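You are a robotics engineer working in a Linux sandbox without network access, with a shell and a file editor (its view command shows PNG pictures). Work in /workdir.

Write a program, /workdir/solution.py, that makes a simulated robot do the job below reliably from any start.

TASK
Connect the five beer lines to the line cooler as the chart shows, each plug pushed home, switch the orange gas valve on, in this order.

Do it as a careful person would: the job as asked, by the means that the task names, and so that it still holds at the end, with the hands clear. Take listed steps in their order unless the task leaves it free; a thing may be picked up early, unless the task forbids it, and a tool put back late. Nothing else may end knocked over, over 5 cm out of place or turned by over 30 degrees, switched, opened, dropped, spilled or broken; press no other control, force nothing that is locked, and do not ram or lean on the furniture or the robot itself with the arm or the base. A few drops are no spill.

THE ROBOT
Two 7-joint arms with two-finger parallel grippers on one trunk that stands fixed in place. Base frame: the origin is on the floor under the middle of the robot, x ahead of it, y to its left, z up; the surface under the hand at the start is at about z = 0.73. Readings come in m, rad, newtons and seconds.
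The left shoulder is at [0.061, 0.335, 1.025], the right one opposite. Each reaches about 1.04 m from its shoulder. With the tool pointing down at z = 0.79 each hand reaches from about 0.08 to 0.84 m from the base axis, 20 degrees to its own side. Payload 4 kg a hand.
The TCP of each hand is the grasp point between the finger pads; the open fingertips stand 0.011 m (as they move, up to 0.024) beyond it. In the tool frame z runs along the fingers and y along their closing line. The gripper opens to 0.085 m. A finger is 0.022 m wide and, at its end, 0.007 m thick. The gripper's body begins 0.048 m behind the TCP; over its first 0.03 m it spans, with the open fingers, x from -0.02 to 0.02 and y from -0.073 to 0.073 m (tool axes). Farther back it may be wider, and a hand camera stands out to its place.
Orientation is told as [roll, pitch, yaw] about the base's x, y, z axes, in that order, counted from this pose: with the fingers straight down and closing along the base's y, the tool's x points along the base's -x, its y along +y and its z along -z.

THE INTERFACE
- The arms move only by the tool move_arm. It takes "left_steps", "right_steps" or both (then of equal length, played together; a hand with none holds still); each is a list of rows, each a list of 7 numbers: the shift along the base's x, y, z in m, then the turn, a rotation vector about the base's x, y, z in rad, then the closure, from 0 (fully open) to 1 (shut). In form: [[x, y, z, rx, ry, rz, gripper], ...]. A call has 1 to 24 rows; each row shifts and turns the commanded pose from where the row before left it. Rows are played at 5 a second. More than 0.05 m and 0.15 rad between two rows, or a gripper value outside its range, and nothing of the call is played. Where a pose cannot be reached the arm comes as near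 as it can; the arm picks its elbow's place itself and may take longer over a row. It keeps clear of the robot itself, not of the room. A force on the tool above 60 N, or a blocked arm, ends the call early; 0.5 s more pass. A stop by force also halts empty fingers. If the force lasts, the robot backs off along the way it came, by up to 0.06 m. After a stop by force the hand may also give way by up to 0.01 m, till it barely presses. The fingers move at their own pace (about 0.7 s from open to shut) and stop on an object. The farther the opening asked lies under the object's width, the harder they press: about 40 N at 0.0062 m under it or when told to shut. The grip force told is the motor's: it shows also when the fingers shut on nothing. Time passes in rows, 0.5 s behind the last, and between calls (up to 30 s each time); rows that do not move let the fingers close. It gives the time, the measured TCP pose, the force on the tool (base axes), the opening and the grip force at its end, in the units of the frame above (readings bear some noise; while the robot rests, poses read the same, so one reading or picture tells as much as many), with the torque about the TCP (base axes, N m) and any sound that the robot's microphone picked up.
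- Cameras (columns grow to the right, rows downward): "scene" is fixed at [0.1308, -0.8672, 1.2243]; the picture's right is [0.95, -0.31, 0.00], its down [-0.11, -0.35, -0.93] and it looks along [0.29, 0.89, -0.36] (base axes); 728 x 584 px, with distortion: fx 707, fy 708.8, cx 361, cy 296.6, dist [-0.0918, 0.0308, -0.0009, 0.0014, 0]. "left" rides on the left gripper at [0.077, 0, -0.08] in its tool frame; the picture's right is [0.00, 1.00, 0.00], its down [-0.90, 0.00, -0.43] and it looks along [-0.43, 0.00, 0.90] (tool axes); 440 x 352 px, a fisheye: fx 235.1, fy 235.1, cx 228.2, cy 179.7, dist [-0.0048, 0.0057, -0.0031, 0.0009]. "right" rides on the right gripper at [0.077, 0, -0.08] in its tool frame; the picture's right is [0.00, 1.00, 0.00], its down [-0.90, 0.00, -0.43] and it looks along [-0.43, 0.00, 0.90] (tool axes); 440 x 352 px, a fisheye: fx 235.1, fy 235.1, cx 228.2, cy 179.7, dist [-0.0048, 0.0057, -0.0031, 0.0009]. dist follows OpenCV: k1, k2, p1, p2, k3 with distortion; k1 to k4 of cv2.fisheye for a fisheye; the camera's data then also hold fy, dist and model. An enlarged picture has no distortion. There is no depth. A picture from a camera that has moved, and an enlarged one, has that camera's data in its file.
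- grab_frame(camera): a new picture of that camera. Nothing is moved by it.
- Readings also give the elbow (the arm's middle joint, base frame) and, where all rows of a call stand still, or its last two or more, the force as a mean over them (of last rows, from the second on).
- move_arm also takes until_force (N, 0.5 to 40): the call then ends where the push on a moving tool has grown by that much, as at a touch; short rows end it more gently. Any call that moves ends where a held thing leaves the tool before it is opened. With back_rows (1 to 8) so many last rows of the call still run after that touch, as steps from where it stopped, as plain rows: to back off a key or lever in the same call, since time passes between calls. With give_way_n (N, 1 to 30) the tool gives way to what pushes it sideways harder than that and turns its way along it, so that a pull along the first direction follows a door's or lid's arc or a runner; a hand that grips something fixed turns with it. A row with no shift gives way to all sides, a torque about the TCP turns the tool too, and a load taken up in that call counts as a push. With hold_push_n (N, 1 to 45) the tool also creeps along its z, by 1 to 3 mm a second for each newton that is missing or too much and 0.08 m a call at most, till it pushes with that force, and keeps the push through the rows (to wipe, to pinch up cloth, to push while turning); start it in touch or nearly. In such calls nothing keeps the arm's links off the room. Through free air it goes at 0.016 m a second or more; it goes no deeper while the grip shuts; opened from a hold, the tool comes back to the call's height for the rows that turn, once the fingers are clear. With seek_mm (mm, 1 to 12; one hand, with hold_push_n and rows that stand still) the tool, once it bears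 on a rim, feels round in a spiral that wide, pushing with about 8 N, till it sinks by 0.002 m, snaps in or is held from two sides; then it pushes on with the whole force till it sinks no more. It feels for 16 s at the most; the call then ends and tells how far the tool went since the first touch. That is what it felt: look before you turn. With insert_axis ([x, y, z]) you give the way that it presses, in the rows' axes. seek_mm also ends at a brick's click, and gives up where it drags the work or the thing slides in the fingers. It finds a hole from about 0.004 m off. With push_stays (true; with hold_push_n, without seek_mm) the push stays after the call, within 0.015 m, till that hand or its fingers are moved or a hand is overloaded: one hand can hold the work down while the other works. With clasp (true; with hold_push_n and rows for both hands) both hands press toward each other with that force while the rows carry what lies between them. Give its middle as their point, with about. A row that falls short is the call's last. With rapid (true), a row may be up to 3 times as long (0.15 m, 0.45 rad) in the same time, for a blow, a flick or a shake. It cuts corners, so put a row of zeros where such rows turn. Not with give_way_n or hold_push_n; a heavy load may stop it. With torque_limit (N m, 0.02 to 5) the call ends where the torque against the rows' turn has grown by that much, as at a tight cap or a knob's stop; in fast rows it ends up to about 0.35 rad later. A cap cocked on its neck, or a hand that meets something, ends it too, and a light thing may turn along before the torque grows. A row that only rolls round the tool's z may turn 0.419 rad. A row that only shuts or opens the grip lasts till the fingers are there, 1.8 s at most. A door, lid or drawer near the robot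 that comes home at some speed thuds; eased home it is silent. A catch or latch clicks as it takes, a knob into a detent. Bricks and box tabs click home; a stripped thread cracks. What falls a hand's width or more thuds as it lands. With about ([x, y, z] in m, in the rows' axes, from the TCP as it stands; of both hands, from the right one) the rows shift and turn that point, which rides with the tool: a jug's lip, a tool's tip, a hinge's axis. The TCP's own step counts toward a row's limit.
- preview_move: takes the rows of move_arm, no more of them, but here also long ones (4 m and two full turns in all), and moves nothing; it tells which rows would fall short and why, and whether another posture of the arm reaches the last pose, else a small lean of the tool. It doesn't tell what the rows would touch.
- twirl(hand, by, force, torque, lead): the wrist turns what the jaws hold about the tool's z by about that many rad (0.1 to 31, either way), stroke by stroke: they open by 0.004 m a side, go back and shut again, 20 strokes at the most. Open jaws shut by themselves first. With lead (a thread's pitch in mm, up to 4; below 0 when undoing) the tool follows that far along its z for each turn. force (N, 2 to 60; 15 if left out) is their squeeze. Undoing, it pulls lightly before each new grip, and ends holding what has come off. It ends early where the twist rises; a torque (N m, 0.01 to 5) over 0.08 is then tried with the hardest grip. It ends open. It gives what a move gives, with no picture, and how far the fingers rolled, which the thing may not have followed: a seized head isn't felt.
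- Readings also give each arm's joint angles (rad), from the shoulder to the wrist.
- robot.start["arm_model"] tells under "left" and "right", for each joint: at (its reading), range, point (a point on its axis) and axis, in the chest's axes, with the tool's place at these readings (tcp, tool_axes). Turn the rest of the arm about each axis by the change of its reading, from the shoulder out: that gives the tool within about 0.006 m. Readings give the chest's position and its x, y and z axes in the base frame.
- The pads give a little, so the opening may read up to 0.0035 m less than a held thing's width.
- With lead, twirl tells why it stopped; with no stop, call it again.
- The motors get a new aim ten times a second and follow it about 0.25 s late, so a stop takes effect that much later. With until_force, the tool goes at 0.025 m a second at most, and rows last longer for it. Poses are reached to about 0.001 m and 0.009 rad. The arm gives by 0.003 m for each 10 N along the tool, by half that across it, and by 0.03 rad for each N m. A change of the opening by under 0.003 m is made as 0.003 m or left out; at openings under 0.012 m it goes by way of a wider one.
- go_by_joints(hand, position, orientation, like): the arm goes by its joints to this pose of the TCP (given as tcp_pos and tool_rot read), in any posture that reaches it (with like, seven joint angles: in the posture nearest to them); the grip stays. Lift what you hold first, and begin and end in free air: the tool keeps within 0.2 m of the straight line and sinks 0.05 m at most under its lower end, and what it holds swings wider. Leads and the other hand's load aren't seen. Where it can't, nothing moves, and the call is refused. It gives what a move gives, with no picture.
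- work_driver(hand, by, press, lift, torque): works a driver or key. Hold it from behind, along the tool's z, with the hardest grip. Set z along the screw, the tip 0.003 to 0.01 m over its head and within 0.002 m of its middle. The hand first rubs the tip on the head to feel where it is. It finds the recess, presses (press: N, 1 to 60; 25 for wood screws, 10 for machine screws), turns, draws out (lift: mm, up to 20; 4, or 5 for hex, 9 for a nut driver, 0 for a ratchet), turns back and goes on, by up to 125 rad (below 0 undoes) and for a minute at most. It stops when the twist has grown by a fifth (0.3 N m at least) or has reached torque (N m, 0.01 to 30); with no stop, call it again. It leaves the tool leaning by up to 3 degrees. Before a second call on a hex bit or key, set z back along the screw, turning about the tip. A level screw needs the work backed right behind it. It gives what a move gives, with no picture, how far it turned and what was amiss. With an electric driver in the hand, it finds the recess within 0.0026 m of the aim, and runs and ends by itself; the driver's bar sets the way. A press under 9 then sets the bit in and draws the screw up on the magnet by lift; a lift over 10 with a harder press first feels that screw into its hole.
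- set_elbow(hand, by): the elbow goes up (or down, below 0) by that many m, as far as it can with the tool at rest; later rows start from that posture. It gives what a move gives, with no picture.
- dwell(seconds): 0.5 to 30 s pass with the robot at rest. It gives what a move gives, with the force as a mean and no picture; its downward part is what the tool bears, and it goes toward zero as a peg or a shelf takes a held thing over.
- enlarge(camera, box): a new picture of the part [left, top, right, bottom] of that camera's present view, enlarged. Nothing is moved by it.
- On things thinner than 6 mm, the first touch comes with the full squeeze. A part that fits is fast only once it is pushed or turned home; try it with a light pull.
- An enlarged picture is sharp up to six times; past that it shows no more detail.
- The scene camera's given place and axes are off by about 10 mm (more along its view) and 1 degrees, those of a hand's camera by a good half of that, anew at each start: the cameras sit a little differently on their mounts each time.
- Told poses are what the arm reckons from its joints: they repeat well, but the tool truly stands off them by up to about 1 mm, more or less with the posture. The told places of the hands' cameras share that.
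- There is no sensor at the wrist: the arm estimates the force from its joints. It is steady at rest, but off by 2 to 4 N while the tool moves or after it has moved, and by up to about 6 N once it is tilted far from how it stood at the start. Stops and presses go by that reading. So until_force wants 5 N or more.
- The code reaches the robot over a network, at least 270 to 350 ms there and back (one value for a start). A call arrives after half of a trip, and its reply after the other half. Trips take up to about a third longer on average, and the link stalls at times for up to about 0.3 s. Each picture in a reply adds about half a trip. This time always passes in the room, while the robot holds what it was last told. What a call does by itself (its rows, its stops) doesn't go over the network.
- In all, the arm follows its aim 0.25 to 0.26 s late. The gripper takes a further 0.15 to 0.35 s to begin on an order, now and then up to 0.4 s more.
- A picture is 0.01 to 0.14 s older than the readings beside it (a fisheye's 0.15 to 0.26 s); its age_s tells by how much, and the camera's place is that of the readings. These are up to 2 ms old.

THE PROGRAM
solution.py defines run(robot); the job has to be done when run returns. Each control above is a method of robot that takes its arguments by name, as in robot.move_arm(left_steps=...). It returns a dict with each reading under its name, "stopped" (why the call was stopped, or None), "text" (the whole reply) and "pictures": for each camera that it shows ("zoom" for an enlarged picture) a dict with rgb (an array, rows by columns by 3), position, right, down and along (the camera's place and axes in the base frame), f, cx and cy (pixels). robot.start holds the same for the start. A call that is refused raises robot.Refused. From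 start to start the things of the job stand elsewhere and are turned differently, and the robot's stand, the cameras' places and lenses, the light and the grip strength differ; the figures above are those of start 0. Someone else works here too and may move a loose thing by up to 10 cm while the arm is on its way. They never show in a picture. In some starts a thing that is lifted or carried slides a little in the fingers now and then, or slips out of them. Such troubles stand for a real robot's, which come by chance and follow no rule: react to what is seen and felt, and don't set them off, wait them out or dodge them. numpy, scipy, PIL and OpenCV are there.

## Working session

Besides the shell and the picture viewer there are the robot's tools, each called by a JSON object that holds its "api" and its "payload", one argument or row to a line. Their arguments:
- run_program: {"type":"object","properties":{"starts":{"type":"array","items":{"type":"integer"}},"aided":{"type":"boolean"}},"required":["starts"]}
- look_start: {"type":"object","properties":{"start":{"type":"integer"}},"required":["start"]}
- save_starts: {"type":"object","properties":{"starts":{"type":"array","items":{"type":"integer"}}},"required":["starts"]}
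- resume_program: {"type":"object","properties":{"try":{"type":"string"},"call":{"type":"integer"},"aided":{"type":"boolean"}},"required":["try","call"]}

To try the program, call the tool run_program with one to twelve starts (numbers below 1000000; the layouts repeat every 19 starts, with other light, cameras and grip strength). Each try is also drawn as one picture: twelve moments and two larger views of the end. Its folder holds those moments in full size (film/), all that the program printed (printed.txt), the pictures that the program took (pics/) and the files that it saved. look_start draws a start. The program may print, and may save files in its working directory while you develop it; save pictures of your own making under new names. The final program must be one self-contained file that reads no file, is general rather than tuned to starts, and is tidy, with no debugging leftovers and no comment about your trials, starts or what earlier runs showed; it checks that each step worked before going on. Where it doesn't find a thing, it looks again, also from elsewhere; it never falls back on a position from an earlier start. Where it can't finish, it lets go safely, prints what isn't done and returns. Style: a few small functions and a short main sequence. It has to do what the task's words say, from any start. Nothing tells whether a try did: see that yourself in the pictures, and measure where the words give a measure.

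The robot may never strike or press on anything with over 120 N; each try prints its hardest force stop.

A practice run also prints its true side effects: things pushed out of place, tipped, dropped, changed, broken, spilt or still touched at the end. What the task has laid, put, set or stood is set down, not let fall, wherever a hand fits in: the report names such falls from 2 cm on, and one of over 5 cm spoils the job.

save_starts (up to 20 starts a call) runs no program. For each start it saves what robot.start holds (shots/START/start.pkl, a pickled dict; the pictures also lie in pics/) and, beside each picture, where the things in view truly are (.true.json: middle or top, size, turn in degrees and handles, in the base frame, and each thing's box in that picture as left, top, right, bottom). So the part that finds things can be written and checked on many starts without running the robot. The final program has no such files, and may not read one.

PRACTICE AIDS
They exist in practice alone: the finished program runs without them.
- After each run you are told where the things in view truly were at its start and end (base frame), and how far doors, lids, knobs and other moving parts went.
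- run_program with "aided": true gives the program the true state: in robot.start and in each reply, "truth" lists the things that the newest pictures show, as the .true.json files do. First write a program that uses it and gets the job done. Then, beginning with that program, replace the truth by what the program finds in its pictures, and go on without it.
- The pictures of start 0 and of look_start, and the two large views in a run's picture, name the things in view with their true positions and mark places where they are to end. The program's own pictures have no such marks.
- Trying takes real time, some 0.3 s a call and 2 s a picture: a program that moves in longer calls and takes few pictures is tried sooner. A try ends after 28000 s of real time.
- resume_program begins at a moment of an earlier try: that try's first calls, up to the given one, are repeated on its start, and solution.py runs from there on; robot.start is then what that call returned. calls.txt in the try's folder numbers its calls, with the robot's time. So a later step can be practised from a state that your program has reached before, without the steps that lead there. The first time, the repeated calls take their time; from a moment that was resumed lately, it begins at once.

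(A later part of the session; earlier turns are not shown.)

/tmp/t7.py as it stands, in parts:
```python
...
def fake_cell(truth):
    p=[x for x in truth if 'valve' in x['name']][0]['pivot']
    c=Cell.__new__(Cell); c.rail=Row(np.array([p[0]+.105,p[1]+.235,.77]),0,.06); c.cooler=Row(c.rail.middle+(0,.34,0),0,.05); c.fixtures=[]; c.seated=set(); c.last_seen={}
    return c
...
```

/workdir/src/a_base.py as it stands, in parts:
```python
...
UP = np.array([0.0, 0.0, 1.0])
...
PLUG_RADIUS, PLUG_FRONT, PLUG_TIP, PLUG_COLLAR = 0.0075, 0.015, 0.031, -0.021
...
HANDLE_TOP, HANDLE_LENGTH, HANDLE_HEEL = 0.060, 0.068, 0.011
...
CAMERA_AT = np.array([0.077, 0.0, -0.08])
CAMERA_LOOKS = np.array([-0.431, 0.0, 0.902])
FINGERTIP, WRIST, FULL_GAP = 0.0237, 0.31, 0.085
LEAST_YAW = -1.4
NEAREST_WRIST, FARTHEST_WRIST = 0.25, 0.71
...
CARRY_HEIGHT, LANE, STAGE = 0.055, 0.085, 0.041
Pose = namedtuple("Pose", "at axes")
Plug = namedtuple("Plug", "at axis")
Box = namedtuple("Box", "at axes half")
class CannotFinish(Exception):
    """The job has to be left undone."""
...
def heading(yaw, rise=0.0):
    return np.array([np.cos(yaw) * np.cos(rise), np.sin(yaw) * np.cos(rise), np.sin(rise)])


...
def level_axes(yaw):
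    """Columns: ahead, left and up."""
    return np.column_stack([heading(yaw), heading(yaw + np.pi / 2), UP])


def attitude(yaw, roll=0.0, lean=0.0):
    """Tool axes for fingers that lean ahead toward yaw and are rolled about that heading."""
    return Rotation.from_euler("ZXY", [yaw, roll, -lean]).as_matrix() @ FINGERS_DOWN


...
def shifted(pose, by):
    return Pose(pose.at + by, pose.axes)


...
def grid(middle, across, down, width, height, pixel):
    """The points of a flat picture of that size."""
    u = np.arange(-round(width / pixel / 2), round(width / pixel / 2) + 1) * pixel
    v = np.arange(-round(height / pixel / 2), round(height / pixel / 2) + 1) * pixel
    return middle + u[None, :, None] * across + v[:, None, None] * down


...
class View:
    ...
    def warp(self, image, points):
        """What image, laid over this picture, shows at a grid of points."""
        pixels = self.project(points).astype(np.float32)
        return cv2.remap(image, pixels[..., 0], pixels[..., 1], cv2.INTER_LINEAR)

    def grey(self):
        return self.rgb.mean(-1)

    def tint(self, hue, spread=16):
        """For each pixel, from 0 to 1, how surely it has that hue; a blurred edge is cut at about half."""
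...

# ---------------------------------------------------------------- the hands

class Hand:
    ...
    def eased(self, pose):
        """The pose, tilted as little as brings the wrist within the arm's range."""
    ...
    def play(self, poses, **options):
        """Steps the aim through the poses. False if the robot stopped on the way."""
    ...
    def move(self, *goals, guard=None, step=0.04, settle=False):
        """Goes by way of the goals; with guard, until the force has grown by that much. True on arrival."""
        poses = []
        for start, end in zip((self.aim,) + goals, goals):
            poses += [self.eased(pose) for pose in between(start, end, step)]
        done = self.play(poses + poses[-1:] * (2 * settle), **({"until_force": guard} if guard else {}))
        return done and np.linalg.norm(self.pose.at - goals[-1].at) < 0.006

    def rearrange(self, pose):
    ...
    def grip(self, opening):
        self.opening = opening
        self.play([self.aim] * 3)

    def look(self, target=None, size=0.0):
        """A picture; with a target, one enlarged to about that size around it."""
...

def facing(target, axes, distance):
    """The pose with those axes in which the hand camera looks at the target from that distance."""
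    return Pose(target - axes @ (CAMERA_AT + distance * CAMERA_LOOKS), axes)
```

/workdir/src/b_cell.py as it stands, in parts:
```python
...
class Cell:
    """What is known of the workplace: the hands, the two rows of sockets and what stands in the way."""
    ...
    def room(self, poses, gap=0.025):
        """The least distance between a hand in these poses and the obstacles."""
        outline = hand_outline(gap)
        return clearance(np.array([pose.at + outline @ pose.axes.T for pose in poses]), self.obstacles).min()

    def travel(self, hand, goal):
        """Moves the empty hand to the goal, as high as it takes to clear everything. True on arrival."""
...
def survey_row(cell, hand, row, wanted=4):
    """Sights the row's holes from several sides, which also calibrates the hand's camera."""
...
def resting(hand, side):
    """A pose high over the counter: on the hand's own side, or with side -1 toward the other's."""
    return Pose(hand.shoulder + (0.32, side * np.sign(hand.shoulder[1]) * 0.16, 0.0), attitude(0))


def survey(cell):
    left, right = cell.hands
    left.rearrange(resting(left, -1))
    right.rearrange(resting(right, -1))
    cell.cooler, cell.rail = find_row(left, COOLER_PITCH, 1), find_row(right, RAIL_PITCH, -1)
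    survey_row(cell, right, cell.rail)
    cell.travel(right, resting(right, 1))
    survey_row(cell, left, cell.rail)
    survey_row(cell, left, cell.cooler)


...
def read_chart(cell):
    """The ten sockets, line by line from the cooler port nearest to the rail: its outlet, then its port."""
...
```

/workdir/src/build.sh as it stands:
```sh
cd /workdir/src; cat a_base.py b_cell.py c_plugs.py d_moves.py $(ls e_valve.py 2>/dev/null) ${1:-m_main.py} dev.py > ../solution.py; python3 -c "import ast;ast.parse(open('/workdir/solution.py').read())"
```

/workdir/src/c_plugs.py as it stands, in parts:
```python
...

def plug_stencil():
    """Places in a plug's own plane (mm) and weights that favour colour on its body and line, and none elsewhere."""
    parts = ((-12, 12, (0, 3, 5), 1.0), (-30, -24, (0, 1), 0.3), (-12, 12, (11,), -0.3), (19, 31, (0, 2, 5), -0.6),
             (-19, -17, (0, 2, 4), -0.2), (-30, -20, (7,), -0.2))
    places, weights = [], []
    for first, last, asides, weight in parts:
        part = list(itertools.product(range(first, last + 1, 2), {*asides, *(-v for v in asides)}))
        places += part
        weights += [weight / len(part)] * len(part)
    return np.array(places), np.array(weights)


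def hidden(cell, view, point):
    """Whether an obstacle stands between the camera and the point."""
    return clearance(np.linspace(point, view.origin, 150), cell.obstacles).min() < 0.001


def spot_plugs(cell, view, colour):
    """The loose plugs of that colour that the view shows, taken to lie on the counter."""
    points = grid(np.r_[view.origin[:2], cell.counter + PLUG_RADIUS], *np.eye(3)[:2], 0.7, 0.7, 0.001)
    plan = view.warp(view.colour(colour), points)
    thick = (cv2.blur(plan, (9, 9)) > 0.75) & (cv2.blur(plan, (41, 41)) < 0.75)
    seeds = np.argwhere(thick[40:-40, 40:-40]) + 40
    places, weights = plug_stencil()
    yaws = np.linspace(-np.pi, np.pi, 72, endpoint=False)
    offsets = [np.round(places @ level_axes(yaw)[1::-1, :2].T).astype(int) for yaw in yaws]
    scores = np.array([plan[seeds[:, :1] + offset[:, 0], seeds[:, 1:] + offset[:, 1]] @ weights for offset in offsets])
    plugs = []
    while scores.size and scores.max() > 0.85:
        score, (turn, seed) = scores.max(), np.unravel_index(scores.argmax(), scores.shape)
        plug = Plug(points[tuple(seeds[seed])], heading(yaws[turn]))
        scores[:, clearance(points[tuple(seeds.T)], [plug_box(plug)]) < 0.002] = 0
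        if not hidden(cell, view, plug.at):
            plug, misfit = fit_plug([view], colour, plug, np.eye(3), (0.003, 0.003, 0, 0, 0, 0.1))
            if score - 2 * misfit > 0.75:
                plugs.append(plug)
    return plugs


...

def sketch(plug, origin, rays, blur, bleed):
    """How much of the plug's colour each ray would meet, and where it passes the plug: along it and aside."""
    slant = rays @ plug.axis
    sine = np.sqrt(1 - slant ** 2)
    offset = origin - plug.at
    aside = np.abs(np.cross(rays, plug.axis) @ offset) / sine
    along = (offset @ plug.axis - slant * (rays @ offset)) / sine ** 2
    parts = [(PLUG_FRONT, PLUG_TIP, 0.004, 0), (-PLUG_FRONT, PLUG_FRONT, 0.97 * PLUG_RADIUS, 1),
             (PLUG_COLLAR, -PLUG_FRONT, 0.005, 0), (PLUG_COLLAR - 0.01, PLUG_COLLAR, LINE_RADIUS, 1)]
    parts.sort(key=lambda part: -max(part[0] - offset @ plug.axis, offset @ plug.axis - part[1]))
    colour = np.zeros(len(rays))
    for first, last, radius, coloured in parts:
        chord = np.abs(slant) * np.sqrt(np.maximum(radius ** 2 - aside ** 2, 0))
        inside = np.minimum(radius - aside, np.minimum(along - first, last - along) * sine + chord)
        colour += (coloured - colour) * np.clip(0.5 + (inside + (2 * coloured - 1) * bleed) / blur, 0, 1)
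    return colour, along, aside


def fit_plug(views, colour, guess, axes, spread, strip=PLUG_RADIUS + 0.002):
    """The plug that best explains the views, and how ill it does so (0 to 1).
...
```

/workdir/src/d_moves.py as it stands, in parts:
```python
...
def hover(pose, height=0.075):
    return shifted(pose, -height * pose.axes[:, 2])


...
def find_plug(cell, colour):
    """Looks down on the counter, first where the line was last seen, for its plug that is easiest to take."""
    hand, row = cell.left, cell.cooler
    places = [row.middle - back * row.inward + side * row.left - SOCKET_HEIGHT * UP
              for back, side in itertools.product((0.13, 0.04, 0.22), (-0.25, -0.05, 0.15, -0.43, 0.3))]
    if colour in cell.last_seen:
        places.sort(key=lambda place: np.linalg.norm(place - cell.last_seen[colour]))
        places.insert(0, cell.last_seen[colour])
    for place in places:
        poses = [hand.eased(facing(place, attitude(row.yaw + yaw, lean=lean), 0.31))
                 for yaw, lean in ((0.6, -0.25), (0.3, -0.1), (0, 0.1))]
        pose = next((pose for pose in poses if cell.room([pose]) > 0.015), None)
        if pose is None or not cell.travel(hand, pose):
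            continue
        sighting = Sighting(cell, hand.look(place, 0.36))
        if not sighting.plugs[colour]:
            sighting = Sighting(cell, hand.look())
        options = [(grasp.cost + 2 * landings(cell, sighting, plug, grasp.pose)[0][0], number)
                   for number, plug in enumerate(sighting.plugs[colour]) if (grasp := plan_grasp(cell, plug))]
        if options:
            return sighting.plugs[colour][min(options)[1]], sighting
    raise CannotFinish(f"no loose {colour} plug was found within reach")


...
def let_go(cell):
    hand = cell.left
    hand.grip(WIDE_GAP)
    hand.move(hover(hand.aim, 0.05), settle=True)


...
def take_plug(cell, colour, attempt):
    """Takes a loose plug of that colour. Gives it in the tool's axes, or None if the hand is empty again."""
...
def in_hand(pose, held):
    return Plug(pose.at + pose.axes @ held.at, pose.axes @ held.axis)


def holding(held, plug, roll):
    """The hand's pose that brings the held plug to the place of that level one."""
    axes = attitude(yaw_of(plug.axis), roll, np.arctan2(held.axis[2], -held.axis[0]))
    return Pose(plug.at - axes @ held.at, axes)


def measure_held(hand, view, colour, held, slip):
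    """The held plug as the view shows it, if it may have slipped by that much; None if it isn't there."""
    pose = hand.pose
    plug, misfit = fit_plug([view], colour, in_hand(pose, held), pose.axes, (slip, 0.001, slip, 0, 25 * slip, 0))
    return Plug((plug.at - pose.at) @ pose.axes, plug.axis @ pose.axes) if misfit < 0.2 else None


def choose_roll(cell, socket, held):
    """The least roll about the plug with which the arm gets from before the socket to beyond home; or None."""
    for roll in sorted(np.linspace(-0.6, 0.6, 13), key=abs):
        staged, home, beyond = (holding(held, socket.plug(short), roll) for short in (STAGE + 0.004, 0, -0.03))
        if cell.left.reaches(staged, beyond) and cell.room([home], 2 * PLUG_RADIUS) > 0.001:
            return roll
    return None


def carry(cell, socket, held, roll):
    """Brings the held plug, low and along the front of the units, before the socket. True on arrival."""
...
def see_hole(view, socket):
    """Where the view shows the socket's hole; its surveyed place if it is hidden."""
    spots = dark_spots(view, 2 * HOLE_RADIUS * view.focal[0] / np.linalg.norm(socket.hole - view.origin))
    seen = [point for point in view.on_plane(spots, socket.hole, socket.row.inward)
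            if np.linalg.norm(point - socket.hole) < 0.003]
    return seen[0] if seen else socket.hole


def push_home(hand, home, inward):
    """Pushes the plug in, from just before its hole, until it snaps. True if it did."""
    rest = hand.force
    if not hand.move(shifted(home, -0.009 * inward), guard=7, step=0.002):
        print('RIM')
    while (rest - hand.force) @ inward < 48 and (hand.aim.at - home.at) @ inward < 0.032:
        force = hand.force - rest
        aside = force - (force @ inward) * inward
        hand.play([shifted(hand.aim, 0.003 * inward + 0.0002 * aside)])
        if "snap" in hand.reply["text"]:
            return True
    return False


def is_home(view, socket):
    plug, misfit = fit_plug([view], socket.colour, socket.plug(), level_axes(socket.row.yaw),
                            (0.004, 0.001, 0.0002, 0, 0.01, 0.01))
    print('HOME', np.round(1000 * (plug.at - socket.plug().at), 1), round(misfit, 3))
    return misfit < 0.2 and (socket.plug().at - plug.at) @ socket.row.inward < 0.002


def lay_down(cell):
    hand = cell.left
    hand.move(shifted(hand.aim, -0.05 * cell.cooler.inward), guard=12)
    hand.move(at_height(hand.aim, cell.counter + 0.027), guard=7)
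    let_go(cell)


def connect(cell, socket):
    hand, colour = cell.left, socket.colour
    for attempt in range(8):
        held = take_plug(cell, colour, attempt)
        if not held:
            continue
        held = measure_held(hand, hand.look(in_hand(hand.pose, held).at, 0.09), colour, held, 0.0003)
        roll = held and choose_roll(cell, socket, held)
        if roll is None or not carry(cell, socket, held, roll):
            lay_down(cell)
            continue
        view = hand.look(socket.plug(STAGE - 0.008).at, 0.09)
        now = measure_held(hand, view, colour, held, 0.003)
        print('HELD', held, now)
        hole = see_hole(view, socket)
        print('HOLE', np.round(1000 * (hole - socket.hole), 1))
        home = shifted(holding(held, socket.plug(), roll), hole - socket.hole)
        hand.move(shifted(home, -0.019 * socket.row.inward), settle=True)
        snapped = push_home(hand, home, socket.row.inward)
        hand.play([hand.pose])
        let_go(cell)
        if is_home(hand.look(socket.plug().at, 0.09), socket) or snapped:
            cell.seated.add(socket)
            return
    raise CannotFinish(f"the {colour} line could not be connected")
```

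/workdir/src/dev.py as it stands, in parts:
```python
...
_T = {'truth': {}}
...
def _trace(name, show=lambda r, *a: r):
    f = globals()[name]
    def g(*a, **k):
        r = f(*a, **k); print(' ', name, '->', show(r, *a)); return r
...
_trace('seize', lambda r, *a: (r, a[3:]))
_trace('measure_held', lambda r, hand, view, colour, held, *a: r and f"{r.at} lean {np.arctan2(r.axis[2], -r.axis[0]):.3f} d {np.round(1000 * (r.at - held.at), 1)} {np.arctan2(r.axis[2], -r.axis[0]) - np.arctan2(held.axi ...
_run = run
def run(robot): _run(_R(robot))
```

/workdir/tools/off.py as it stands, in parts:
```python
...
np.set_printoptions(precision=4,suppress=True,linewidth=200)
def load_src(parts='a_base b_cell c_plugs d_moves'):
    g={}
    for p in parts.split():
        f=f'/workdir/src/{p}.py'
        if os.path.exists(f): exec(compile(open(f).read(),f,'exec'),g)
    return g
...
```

```bash
cd /workdir/src; python3 - <<'E'
s=open('a_base.py').read()
s=s.replace('''        return done and np.linalg.norm(self.pose.at - goals[-1].at) < 0.006
''','''        if settle:
            self.aim = self.pose
        return done and np.linalg.norm(self.pose.at - goals[-1].at) < 0.006
''')
s=s.replace('''        """Goes by way of the goals; with guard, until the force has grown by that much. True on arrival."""''',
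'''        """Goes by way of the goals; with guard, until the force has grown by that much. True on arrival.

        With settle it comes to rest in free air, and later steps count from where it then truly is.
        """''')
s=s.replace('''# ---------------------------------------------------------------- the hands''','''def matches(plan, points, stencil, least):
    """Yields the place, yaw and score of each spot of a plan (1 px a mm) that fits the stencil, best first.

    The stencil lists strips: from and to along the thing, the distances to either side (mm), and a weight.
    """
    places, weights = [], []
    for first, last, asides, weight in stencil:
        strip = list(itertools.product(range(first, last + 1, 2), {*asides, *(-v for v in asides)}))
        places += strip
        weights += [weight / len(strip)] * len(strip)
    thick = (cv2.blur(plan, (9, 9)) > 0.75) & (cv2.blur(plan, (41, 41)) < 0.75)
    seeds = np.argwhere(thick[50:-50, 50:-50]) + 50
    yaws = np.linspace(-np.pi, np.pi, 120, endpoint=False)
    offsets = [np.round(places @ level_axes(yaw)[1::-1, :2].T).astype(int) for yaw in yaws]
    scores = np.array([plan[seeds[:, :1] + offset[:, 0], seeds[:, 1:] + offset[:, 1]] @ weights for offset in offsets])
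    while scores.size and scores.max() > least:
        turn, seed = np.unravel_index(scores.argmax(), scores.shape)
        at = points[tuple(seeds[seed])]
        yield at, yaws[turn], scores.max()
        scores[:, (np.abs((points[tuple(seeds.T)] - at) @ level_axes(yaws[turn])) < (0.025, 0.0095, 1)).all(1)] = 0


# ---------------------------------------------------------------- the hands''')
s=s.replace('''    def grey(self):''','''    def plan(self, image, height):
        """The image as a map of the level plane at that height, and the map's points."""
        points = grid(np.r_[self.origin[:2], height], *np.eye(3)[:2], 0.72, 0.72, 0.001)
        return self.warp(image, points), points

    def grey(self):''')
s=s.replace('''def facing(target, axes, distance):
    """The pose with those axes in which the hand camera looks at the target from that distance."""
    return Pose(target - axes @ (CAMERA_AT + distance * CAMERA_LOOKS), axes)''','''def facing(target, axes, distance):
    """The pose with those axes in which the hand camera looks at the target from that distance."""
    return Pose(target - axes @ (CAMERA_AT + distance * CAMERA_LOOKS), axes)


def overhead(target, axes, height):
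    """The pose with those axes in which the hand camera is that high over the target."""
    return Pose(target + height * UP - axes @ CAMERA_AT, axes)''')
open('a_base.py','w').write(s)

s=open('c_plugs.py').read()
a=s.index('def plug_stencil'); b=s.index('def hidden')
s=s[:a]+'''# Colour on a plug's body and line; none beside them, on its tip or on its collar.
PLUG_STENCIL = ((-12, 12, (0, 3, 5), 1.0), (-30, -24, (0, 1), 0.3), (-12, 12, (11,), -0.3), (-30, -20, (7,), -0.2),
                (19, 31, (0, 2, 5), -0.6), (-19, -17, (0, 2, 4), -0.2))


'''+s[b:]
a=s.index('    points = grid(np.r_[view.origin'); b=s.index('def sketch')
s=s[:a]+'''    plugs = []
    for at, yaw, score in matches(*view.plan(view.colour(colour), cell.counter + PLUG_RADIUS), PLUG_STENCIL, 0.85):
        if not hidden(cell, view, at):
            plug, misfit = fit_plug([view], colour, Plug(at, heading(yaw)), np.eye(3), (0.003, 0.003, 0, 0, 0, 0.1))
            if score - 2 * misfit > 0.75:
                plugs.append(plug)
    return plugs


'''+s[b:]
open('c_plugs.py','w').write(s)

s=open('d_moves.py').read()
s=s.replace('''        poses = [hand.eased(facing(place, attitude(row.yaw + yaw, lean=lean), 0.31))
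                 for yaw, lean in ((0.6, -0.25), (0.3, -0.1), (0, 0.1))]
        pose = next((pose for pose in poses if cell.room([pose]) > 0.015), None)
        if pose is None or not cell.travel(hand, pose):
            continue
''','''        poses = [hand.eased(overhead(place, attitude(row.yaw + yaw, lean=-0.15), 0.3)) for yaw in (1.3, 2.4, 0.3)]
        pose = next((pose for pose in poses if cell.room([pose]) > 0.015), None)
        if pose is None:
            continue
        cell.travel(hand, pose)
''')
a=s.index('def measure_held'); b=s.index('def choose_roll')
s=s[:a]+'''def measure_held(pose, view, colour, held):
    """The held plug as the view shows it, for it may have slipped; None if it isn't there."""
    plug, misfit = fit_plug([view], colour, in_hand(pose, held), pose.axes, (0.002, 0.001, 0.002, 0, 0.05, 0), 0.005)
    print('MISFIT', round(misfit, 3))
    return Plug((plug.at - pose.at) @ pose.axes, plug.axis @ pose.axes) if misfit < 0.15 else None


'''+s[b:]
a=s.index('def push_home'); b=s.index('def is_home')
s=s[:a]+'''def push_home(hand, home, inward):
    """Puts the plug's tip into the hole, feeling for it if need be, and pushes until it snaps. True if it did."""
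    def short():
        return (home.at - hand.pose.at) @ inward

    hand.move(shifted(home, -0.019 * inward), guard=7)
    rest = hand.force
    hand.move(shifted(home, -0.009 * inward), guard=7, step=0.002)
    if short() > 0.012:
        print('RIM', np.round(1000 * (hand.pose.at - home.at), 1))
        hand.play([hand.aim] * 2, hold_push_n=9, seek_mm=5, insert_axis=inward.tolist())
        if short() > 0.012:
            return False
    for _ in range(9):
        if "snap" in hand.reply["text"]:
            break
        force = hand.force - rest
        if not hand.play([shifted(hand.aim, 0.004 * inward + 0.0005 * (force - (force @ inward) * inward))]):
            break
    print('PUSHED', np.round(1000 * (hand.pose.at - home.at), 1), hand.force - rest, "snap" in hand.reply["text"])
    return "snap" in hand.reply["text"]


'''+s[b:]
a=s.index('def connect')
s=s[:a]+'''def connect(cell, socket):
    hand, colour, inward = cell.left, socket.colour, socket.row.inward
    for attempt in range(6):
        held = take_plug(cell, colour, attempt)
        if not held:
            continue
        roll = choose_roll(cell, socket, held)
        if roll is None or not carry(cell, socket, held, roll):
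            lay_down(cell)
            continue
        view = hand.look(socket.plug(STAGE - 0.008).at, 0.09)
        held = measure_held(hand.pose, view, colour, held)
        if not held:
            lay_down(cell)
            continue
        hole = see_hole(view, socket)
        print('HOLE', np.round(1000 * (hole - socket.hole), 1))
        home = shifted(holding(held, socket.plug(), roll), hole - socket.hole)
        snapped = push_home(hand, home, inward)
        if (home.at - hand.pose.at) @ inward > 0.012:
            lay_down(cell)
            continue
        hand.play([hand.pose] * 2)
        print('END', np.round(1000 * (in_hand(hand.pose, held).at - socket.plug().at - hole + socket.hole), 1))
        let_go(cell)
        if is_home(hand.look(socket.plug().at, 0.09), socket) or snapped:
            cell.seated.add(socket)
            return
    raise CannotFinish(f"the {colour} line could not be connected")
'''
s=s.replace("(0.004, 0.001, 0.0002, 0, 0.01, 0.01))","(0.004, 0.001, 0.0002, 0, 0.01, 0.01), 0.005)")
open('d_moves.py','w').write(s)

s=open('b_cell.py').read()
s=s.replace('''    survey_row(cell, right, cell.rail)
''','''    survey_row(cell, right, cell.rail)
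    cell.valve = find_valve(cell)
    cell.fixtures.append(Box(cell.valve.pivot + 0.023 * heading(cell.valve.yaw) - 0.03 * UP, level_axes(cell.valve.yaw),
                             np.array([0.036, 0.012, 0.031])))
''')
open('b_cell.py','w').write(s)
s=open('dev.py').read()
s=s.replace("lambda r, hand, view, colour, held, *a","lambda r, pose, view, colour, held, *a").replace("in_hand(hand.pose, r)","in_hand(pose, r)")
s=s.replace("_run = run","""_trace('find_valve', lambda r, *a: (r, [(t['pivot'], t['now']) for t in _T.get('last') or [] if 'valve' in t['name']]))
_trace('spot_handle')
_run = run""")
open('dev.py','w').write(s)
E
cat > e_valve.py <<'E'


# ---------------------------------------------------------------- the gas valve

Valve = namedtuple("Valve", "pivot yaw")
HANDLE_STENCIL = ((-32, 32, (0, 3, 6), 1.0), (-32, 32, (9, 13), -0.6), (37, 43, (0, 3, 6), -0.3), (-43, -37, (0, 3, 6), -0.3))


def spot_handle(cell, view):
    """The middle and the yaw (either way along it) of the top of the orange handle, or None."""
    plan, points = view.plan(view.tint(34, 20), cell.counter + HANDLE_TOP)
    found = matches(plan, points, HANDLE_STENCIL, 0.55)
    return next(((at, yaw) for at, yaw, _ in found if not hidden(cell, view, at + 0.003 * UP)), None)


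def sight_handle(cell, near):
    """The handle as seen from straight above, or None."""
    cell.travel(cell.right, overhead(near, attitude(cell.rail.yaw - 0.8, lean=-0.15), 0.25))
    return spot_handle(cell, cell.right.look(near, 0.2))


def find_valve(cell):
    """Looks for the handle beside the rail; its pivot is at the end that has the brass post under it."""
    hand, row = cell.right, cell.rail
    for back, side in ((0.1, -0.22), (0.15, -0.35), (0.15, -0.05), (0.05, -0.3), (0.15, 0.15)):
        place = row.middle - back * row.inward + side * row.left
        cell.travel(hand, facing(place, attitude(row.yaw), 0.3))
        view = hand.look(place, 0.4)
        handle = spot_handle(cell, view)
        handle = handle and sight_handle(cell, handle[0])
        if handle:
            ends = [Valve(handle[0] - (HANDLE_LENGTH / 2 - HANDLE_HEEL) * heading(yaw), yaw)
                    for yaw in (handle[1], handle[1] + np.pi)]
            posts = [view.warp(view.tint(40, 20), grid(end.pivot - 0.04 * UP, row.left, UP, 0.014, 0.02, 0.001)).mean()
                     for end in ends]
            print('POSTS', posts)
            if abs(posts[0] - posts[1]) > 0.1:
                return ends[np.argmax(posts)]
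    raise CannotFinish("the gas valve was not found")


def on_handle(cell, yaw):
    """The pose that holds the handle when it points that way."""
    return Pose(cell.valve.pivot + 0.036 * heading(yaw) + (FINGERTIP - 0.013) * UP, attitude(yaw + np.pi))


def switch_on(cell):
    """Turns the handle a quarter turn to the left, toward ON."""
    hand, on = cell.right, cell.valve.yaw + np.pi / 2
    cell.travel(cell.left, resting(cell.left, -1))
    for attempt in range(4):
        handle = sight_handle(cell, cell.valve.pivot + 0.015 * heading(on - np.pi / 4))
        if not handle:
            continue
        left = (on - handle[1] + np.pi / 4) % np.pi - np.pi / 4
        print('LEFT', left)
        if left < 0.04:
            return
        hand.opening = 0.036
        cell.travel(hand, hover(on_handle(cell, on - left), 0.04))
        if hand.move(on_handle(cell, on - left), guard=7):
            hand.grip(0)
            print('GAP', hand.gap)
            for yaw in np.linspace(on - left, on + 0.02, 17)[1:]:
                hand.play([on_handle(cell, yaw)])
                print(hand.reply['right_ft_torque'])
        hand.grip(0.036)
        hand.move(hover(hand.aim, 0.05), settle=True)
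    raise CannotFinish("the gas valve is not on")
E
sed -i 's/^LEAST_YAW = -1.4/LEAST_YAW = -2.0/' a_base.py
cat > m_main.py <<'E'


def run(robot):
    cell = Cell(robot)
    try:
        survey(cell)
        for socket in read_chart(cell):
            print('=== SOCKET', socket.colour, socket.hole)
            connect(cell, socket)
        switch_on(cell)
    except CannotFinish as e:
        print('FAILED', e)
    print('\n' * 40)
E
sh build.sh; cd ..; python3 - <<'E'
import sys; sys.path.insert(0,'/workdir/tools')
import off
G=off.load_src('a_base b_cell c_plugs d_moves e_valve'); globals().update(G)
from t7 import fake_cell
import numpy as np
for s in (2,8):
    v=off.view(f'/workdir/runs/007_start{s}/v027'); c=fake_cell(v.d['truth'])
    v=G['View'](v.picture,v.tool_axes,v.d['mount'])
    print(list(matches(*v.plan(v.tint(34,20),.79),HANDLE_STENCIL,.3)), spot_handle(c,v))
E
sed -i "s/parts='a_base b_cell c_plugs d_moves'/parts='a_base b_cell c_plugs d_moves e_valve'/" tools/off.py
```

```text
[(array([ 0.3717, -0.3108,  0.79  ]), np.float64(-1.5707963267948966), np.float64(0.7759121447103103)), (array([0.4747, 0.0112, 0.79  ]), np.float64(1.5184364492350664), np.float64(0.6423812838336085)), (array([0.5547, 0.0092, 0.79  ]), np.float64(0.9424777960769379), np.float64(0.5309951888424149)), (array([ 0.2007, -0.3158,  0.79  ]), np.float64(-1.5707963267948966), np.float64(0.5235019791005783)), (array([ 0.5547, -0.2038,  0.79  ]), np.float64(-2.722713633111154), np.float64(0.4987332038736218)), (array([ 0.1727, -0.4438,  0.79  ]), np.float64(0.05235987755982974), np.float64(0.49271313001966177)), (array([ 0.1947, -0.0418,  0.79  ]), np.float64(1.2566370614359172), np.float64(0.4816853128015208)), (array([ 0.1957, -0.1388,  0.79  ]), np.float64(-1.2566370614359172), np.float64(0.46035661374832176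)), (array([ 0.2037, -0.0458,  0.79  ]), np.float64(1.8325957145940457), np.float64(0.42781281884126465)), (array([ 0.3617, -0.3338,  0.79  ]), np.float64(-0.3665191429188095), np.float64(0.4132325256411796)), (array([ 0.3617, -0.3228,  0.79  ]), np.float64(0.9424777960769379), np.float64(0.4041354194433592)), (array([ 0.1997, -0.6018,  0.79  ]), np.float64(-1.9896753472735358), np.float64(0.39679513399672706)), (array([ 0.1377, -0.4698,  0.79  ]), np.float64(-1.8849555921538759), np.float64(0.3866983408503466)), (array([ 0.1987, -0.3588,  0.79  ]), np.float64(1.1519173063162569), np.float64(0.3849271105816871)), (array([ 0.1977, -0.1108,  0.79  ]), np.float64(-1.1519173063162575), np.float64(0.3842885450386288)), (array([ 0.1987, -0.4488,  0.79  ]), np.float64(-1.0995574287564276), np.float64(0.3839468132602899)), (array([ 0.1987, -0.0708,  0.79  ]), np.float64(-1.9896753472735358), np.float64(0.3832992683688294)), (array([ 0.1997, -0.3968,  0.79  ]), np.float64(-1.1519173063162575), np.float64(0.38011930402452987)), (array([ 0.5547, -0.0558,  0.79  ]), np.float64(0.7330382858376181), np.float64(0.3790195885456562)), (array([ 0.1427, -0.6058,  0.79  ]), np.float64(-0.8901179185171082), np.float64(0.3775651593890864)), (array([ 0.1167, -0.5598,  0.79  ]), np.float64(1.7802358370342155), np.float64(0.362065511118254)), (array([ 0.1177, -0.5298,  0.79  ]), np.float64(1.2566370614359172), np.float64(0.3494865796132245)), (array([ 0.2057, -0.1388,  0.79  ]), np.float64(-1.8325957145940461), np.float64(0.34905611548717425)), (array([ 0.5547, -0.2148,  0.79  ]), np.float64(-2.9321531433504737), np.float64(0.34884809948595685)), (array([ 0.1987, -0.4188,  0.79  ]), np.float64(-1.1519173063162575), np.float64(0.34210053949419306)), (array([ 0.2017, -0.3758,  0.79  ]), np.float64(-1.1519173063162575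), np.float64(0.33783612878541625)), (array([ 0.2007, -0.0938,  0.79  ]), np.float64(-1.9896753472735358), np.float64(0.3341349850481053)), (array([ 0.1987, -0.2908,  0.79  ]), np.float64(-1.1519173063162575), np.float64(0.31160264626445205)), (array([ 0.1957, -0.3418,  0.79  ]), np.float64(-1.9373154697137058), np.float64(0.30724302212877036)), (array([ 0.2027, -0.0178,  0.79  ]), np.float64(-2.1467549799530254), np.float64(0.3035756380753026)), (array([ 0.3687, -0.2858,  0.79  ]), np.float64(-1.1519173063162575), np.float64(0.3027279755842842))] (array([ 0.3717, -0.3108,  0.79  ]), np.float64(-1.5707963267948966))
[(array([0.4745, 0.063 , 0.79  ]), np.float64(-1.5707963267948966), np.float64(0.5939650248704924)), (array([ 0.3635, -0.259 ,  0.79  ]), np.float64(-1.6231562043547265), np.float64(0.5581754372257453)), (array([0.5575, 0.063 , 0.79  ]), np.float64(0.9424777960769379), np.float64(0.5579105005269014)), (array([0.5625, 0.053 , 0.79  ]), np.float64(0.5759586531581284), np.float64(0.5260929239911354)), (array([ 0.2045, -0.276 ,  0.79  ]), np.float64(-1.5707963267948966), np.float64(0.5255353456657342)), (array([ 0.5615, -0.151 ,  0.79  ]), np.float64(-2.775073510670984), np.float64(0.5104410766144145)), (array([0.1975, 0.003 , 0.79  ]), np.float64(-1.8849555921538759), np.float64(0.48428220620826895)), (array([ 0.5625, -0.161 ,  0.79  ]), np.float64(-2.9845130209103035), np.float64(0.4646157528044459)), (array([ 0.1765, -0.433 ,  0.79  ]), np.float64(-3.0892327760299634), np.float64(0.4641172385069009)), (array([ 0.2035, -0.101 ,  0.79  ]), np.float64(-1.8849555921538759), np.float64(0.44354081993633354)), (array([ 0.1385, -0.462 ,  0.79  ]), np.float64(1.204277183876087), np.float64(0.4372174425682793)), (array([ 0.3675, -0.287 ,  0.79  ]), np.float64(2.670353755551324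), np.float64(0.41636287457844107)), (array([ 0.2065, -0.001 ,  0.79  ]), np.float64(1.7802358370342155), np.float64(0.415616546229629)), (array([0.3355, 0.043 , 0.79  ]), np.float64(-1.3089969389957472), np.float64(0.41092968216525727)), (array([ 0.2025, -0.307 ,  0.79  ]), np.float64(1.1519173063162569), np.float64(0.4069184905724517)), (array([ 0.2015, -0.072 ,  0.79  ]), np.float64(-1.9896753472735358), np.float64(0.3957956377986933)), (array([ 0.2065, -0.548 ,  0.79  ]), np.float64(-1.6231562043547265), np.float64(0.39512001347271725)), (array([ 0.2025, -0.353 ,  0.79  ]), np.float64(1.1519173063162569), np.float64(0.3947250477464475)), (array([ 0.2005, -0.037 ,  0.79  ]), np.float64(-1.9896753472735358), np.float64(0.38735734470696626)), (array([ 0.2025, -0.43  ,  0.79  ]), np.float64(-1.1519173063162575), np.float64(0.3849621405765756)), (array([ 0.1605, -0.554 ,  0.79  ]), np.float64(-0.8901179185171082), np.float64(0.37517714657961915)), (array([ 0.2035, -0.378 ,  0.79  ]), np.float64(1.9896753472735353), np.float64(0.3736396485950912)), (array([ 0.2045, -0.326 ,  0.79  ]), np.float64(1.9373154697137052), np.float64(0.373090439122435)), (array([ 0.1335, -0.505 ,  0.79  ]), np.float64(1.7802358370342155), np.float64(0.3631409769431889)), (array([0.2055, 0.027 , 0.79  ]), np.float64(0.9424777960769379), np.float64(0.3127791837140013)), (array([ 0.2025, -0.4   ,  0.79  ]), np.float64(-1.1519173063162575), np.float64(0.3126183141663559)), (array([ 0.2025, -0.127 ,  0.79  ]), np.float64(2.0420352248333655), np.float64(0.3079892662486456))] (array([0.4745, 0.063 , 0.79  ]), np.float64(-1.5707963267948966))
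```

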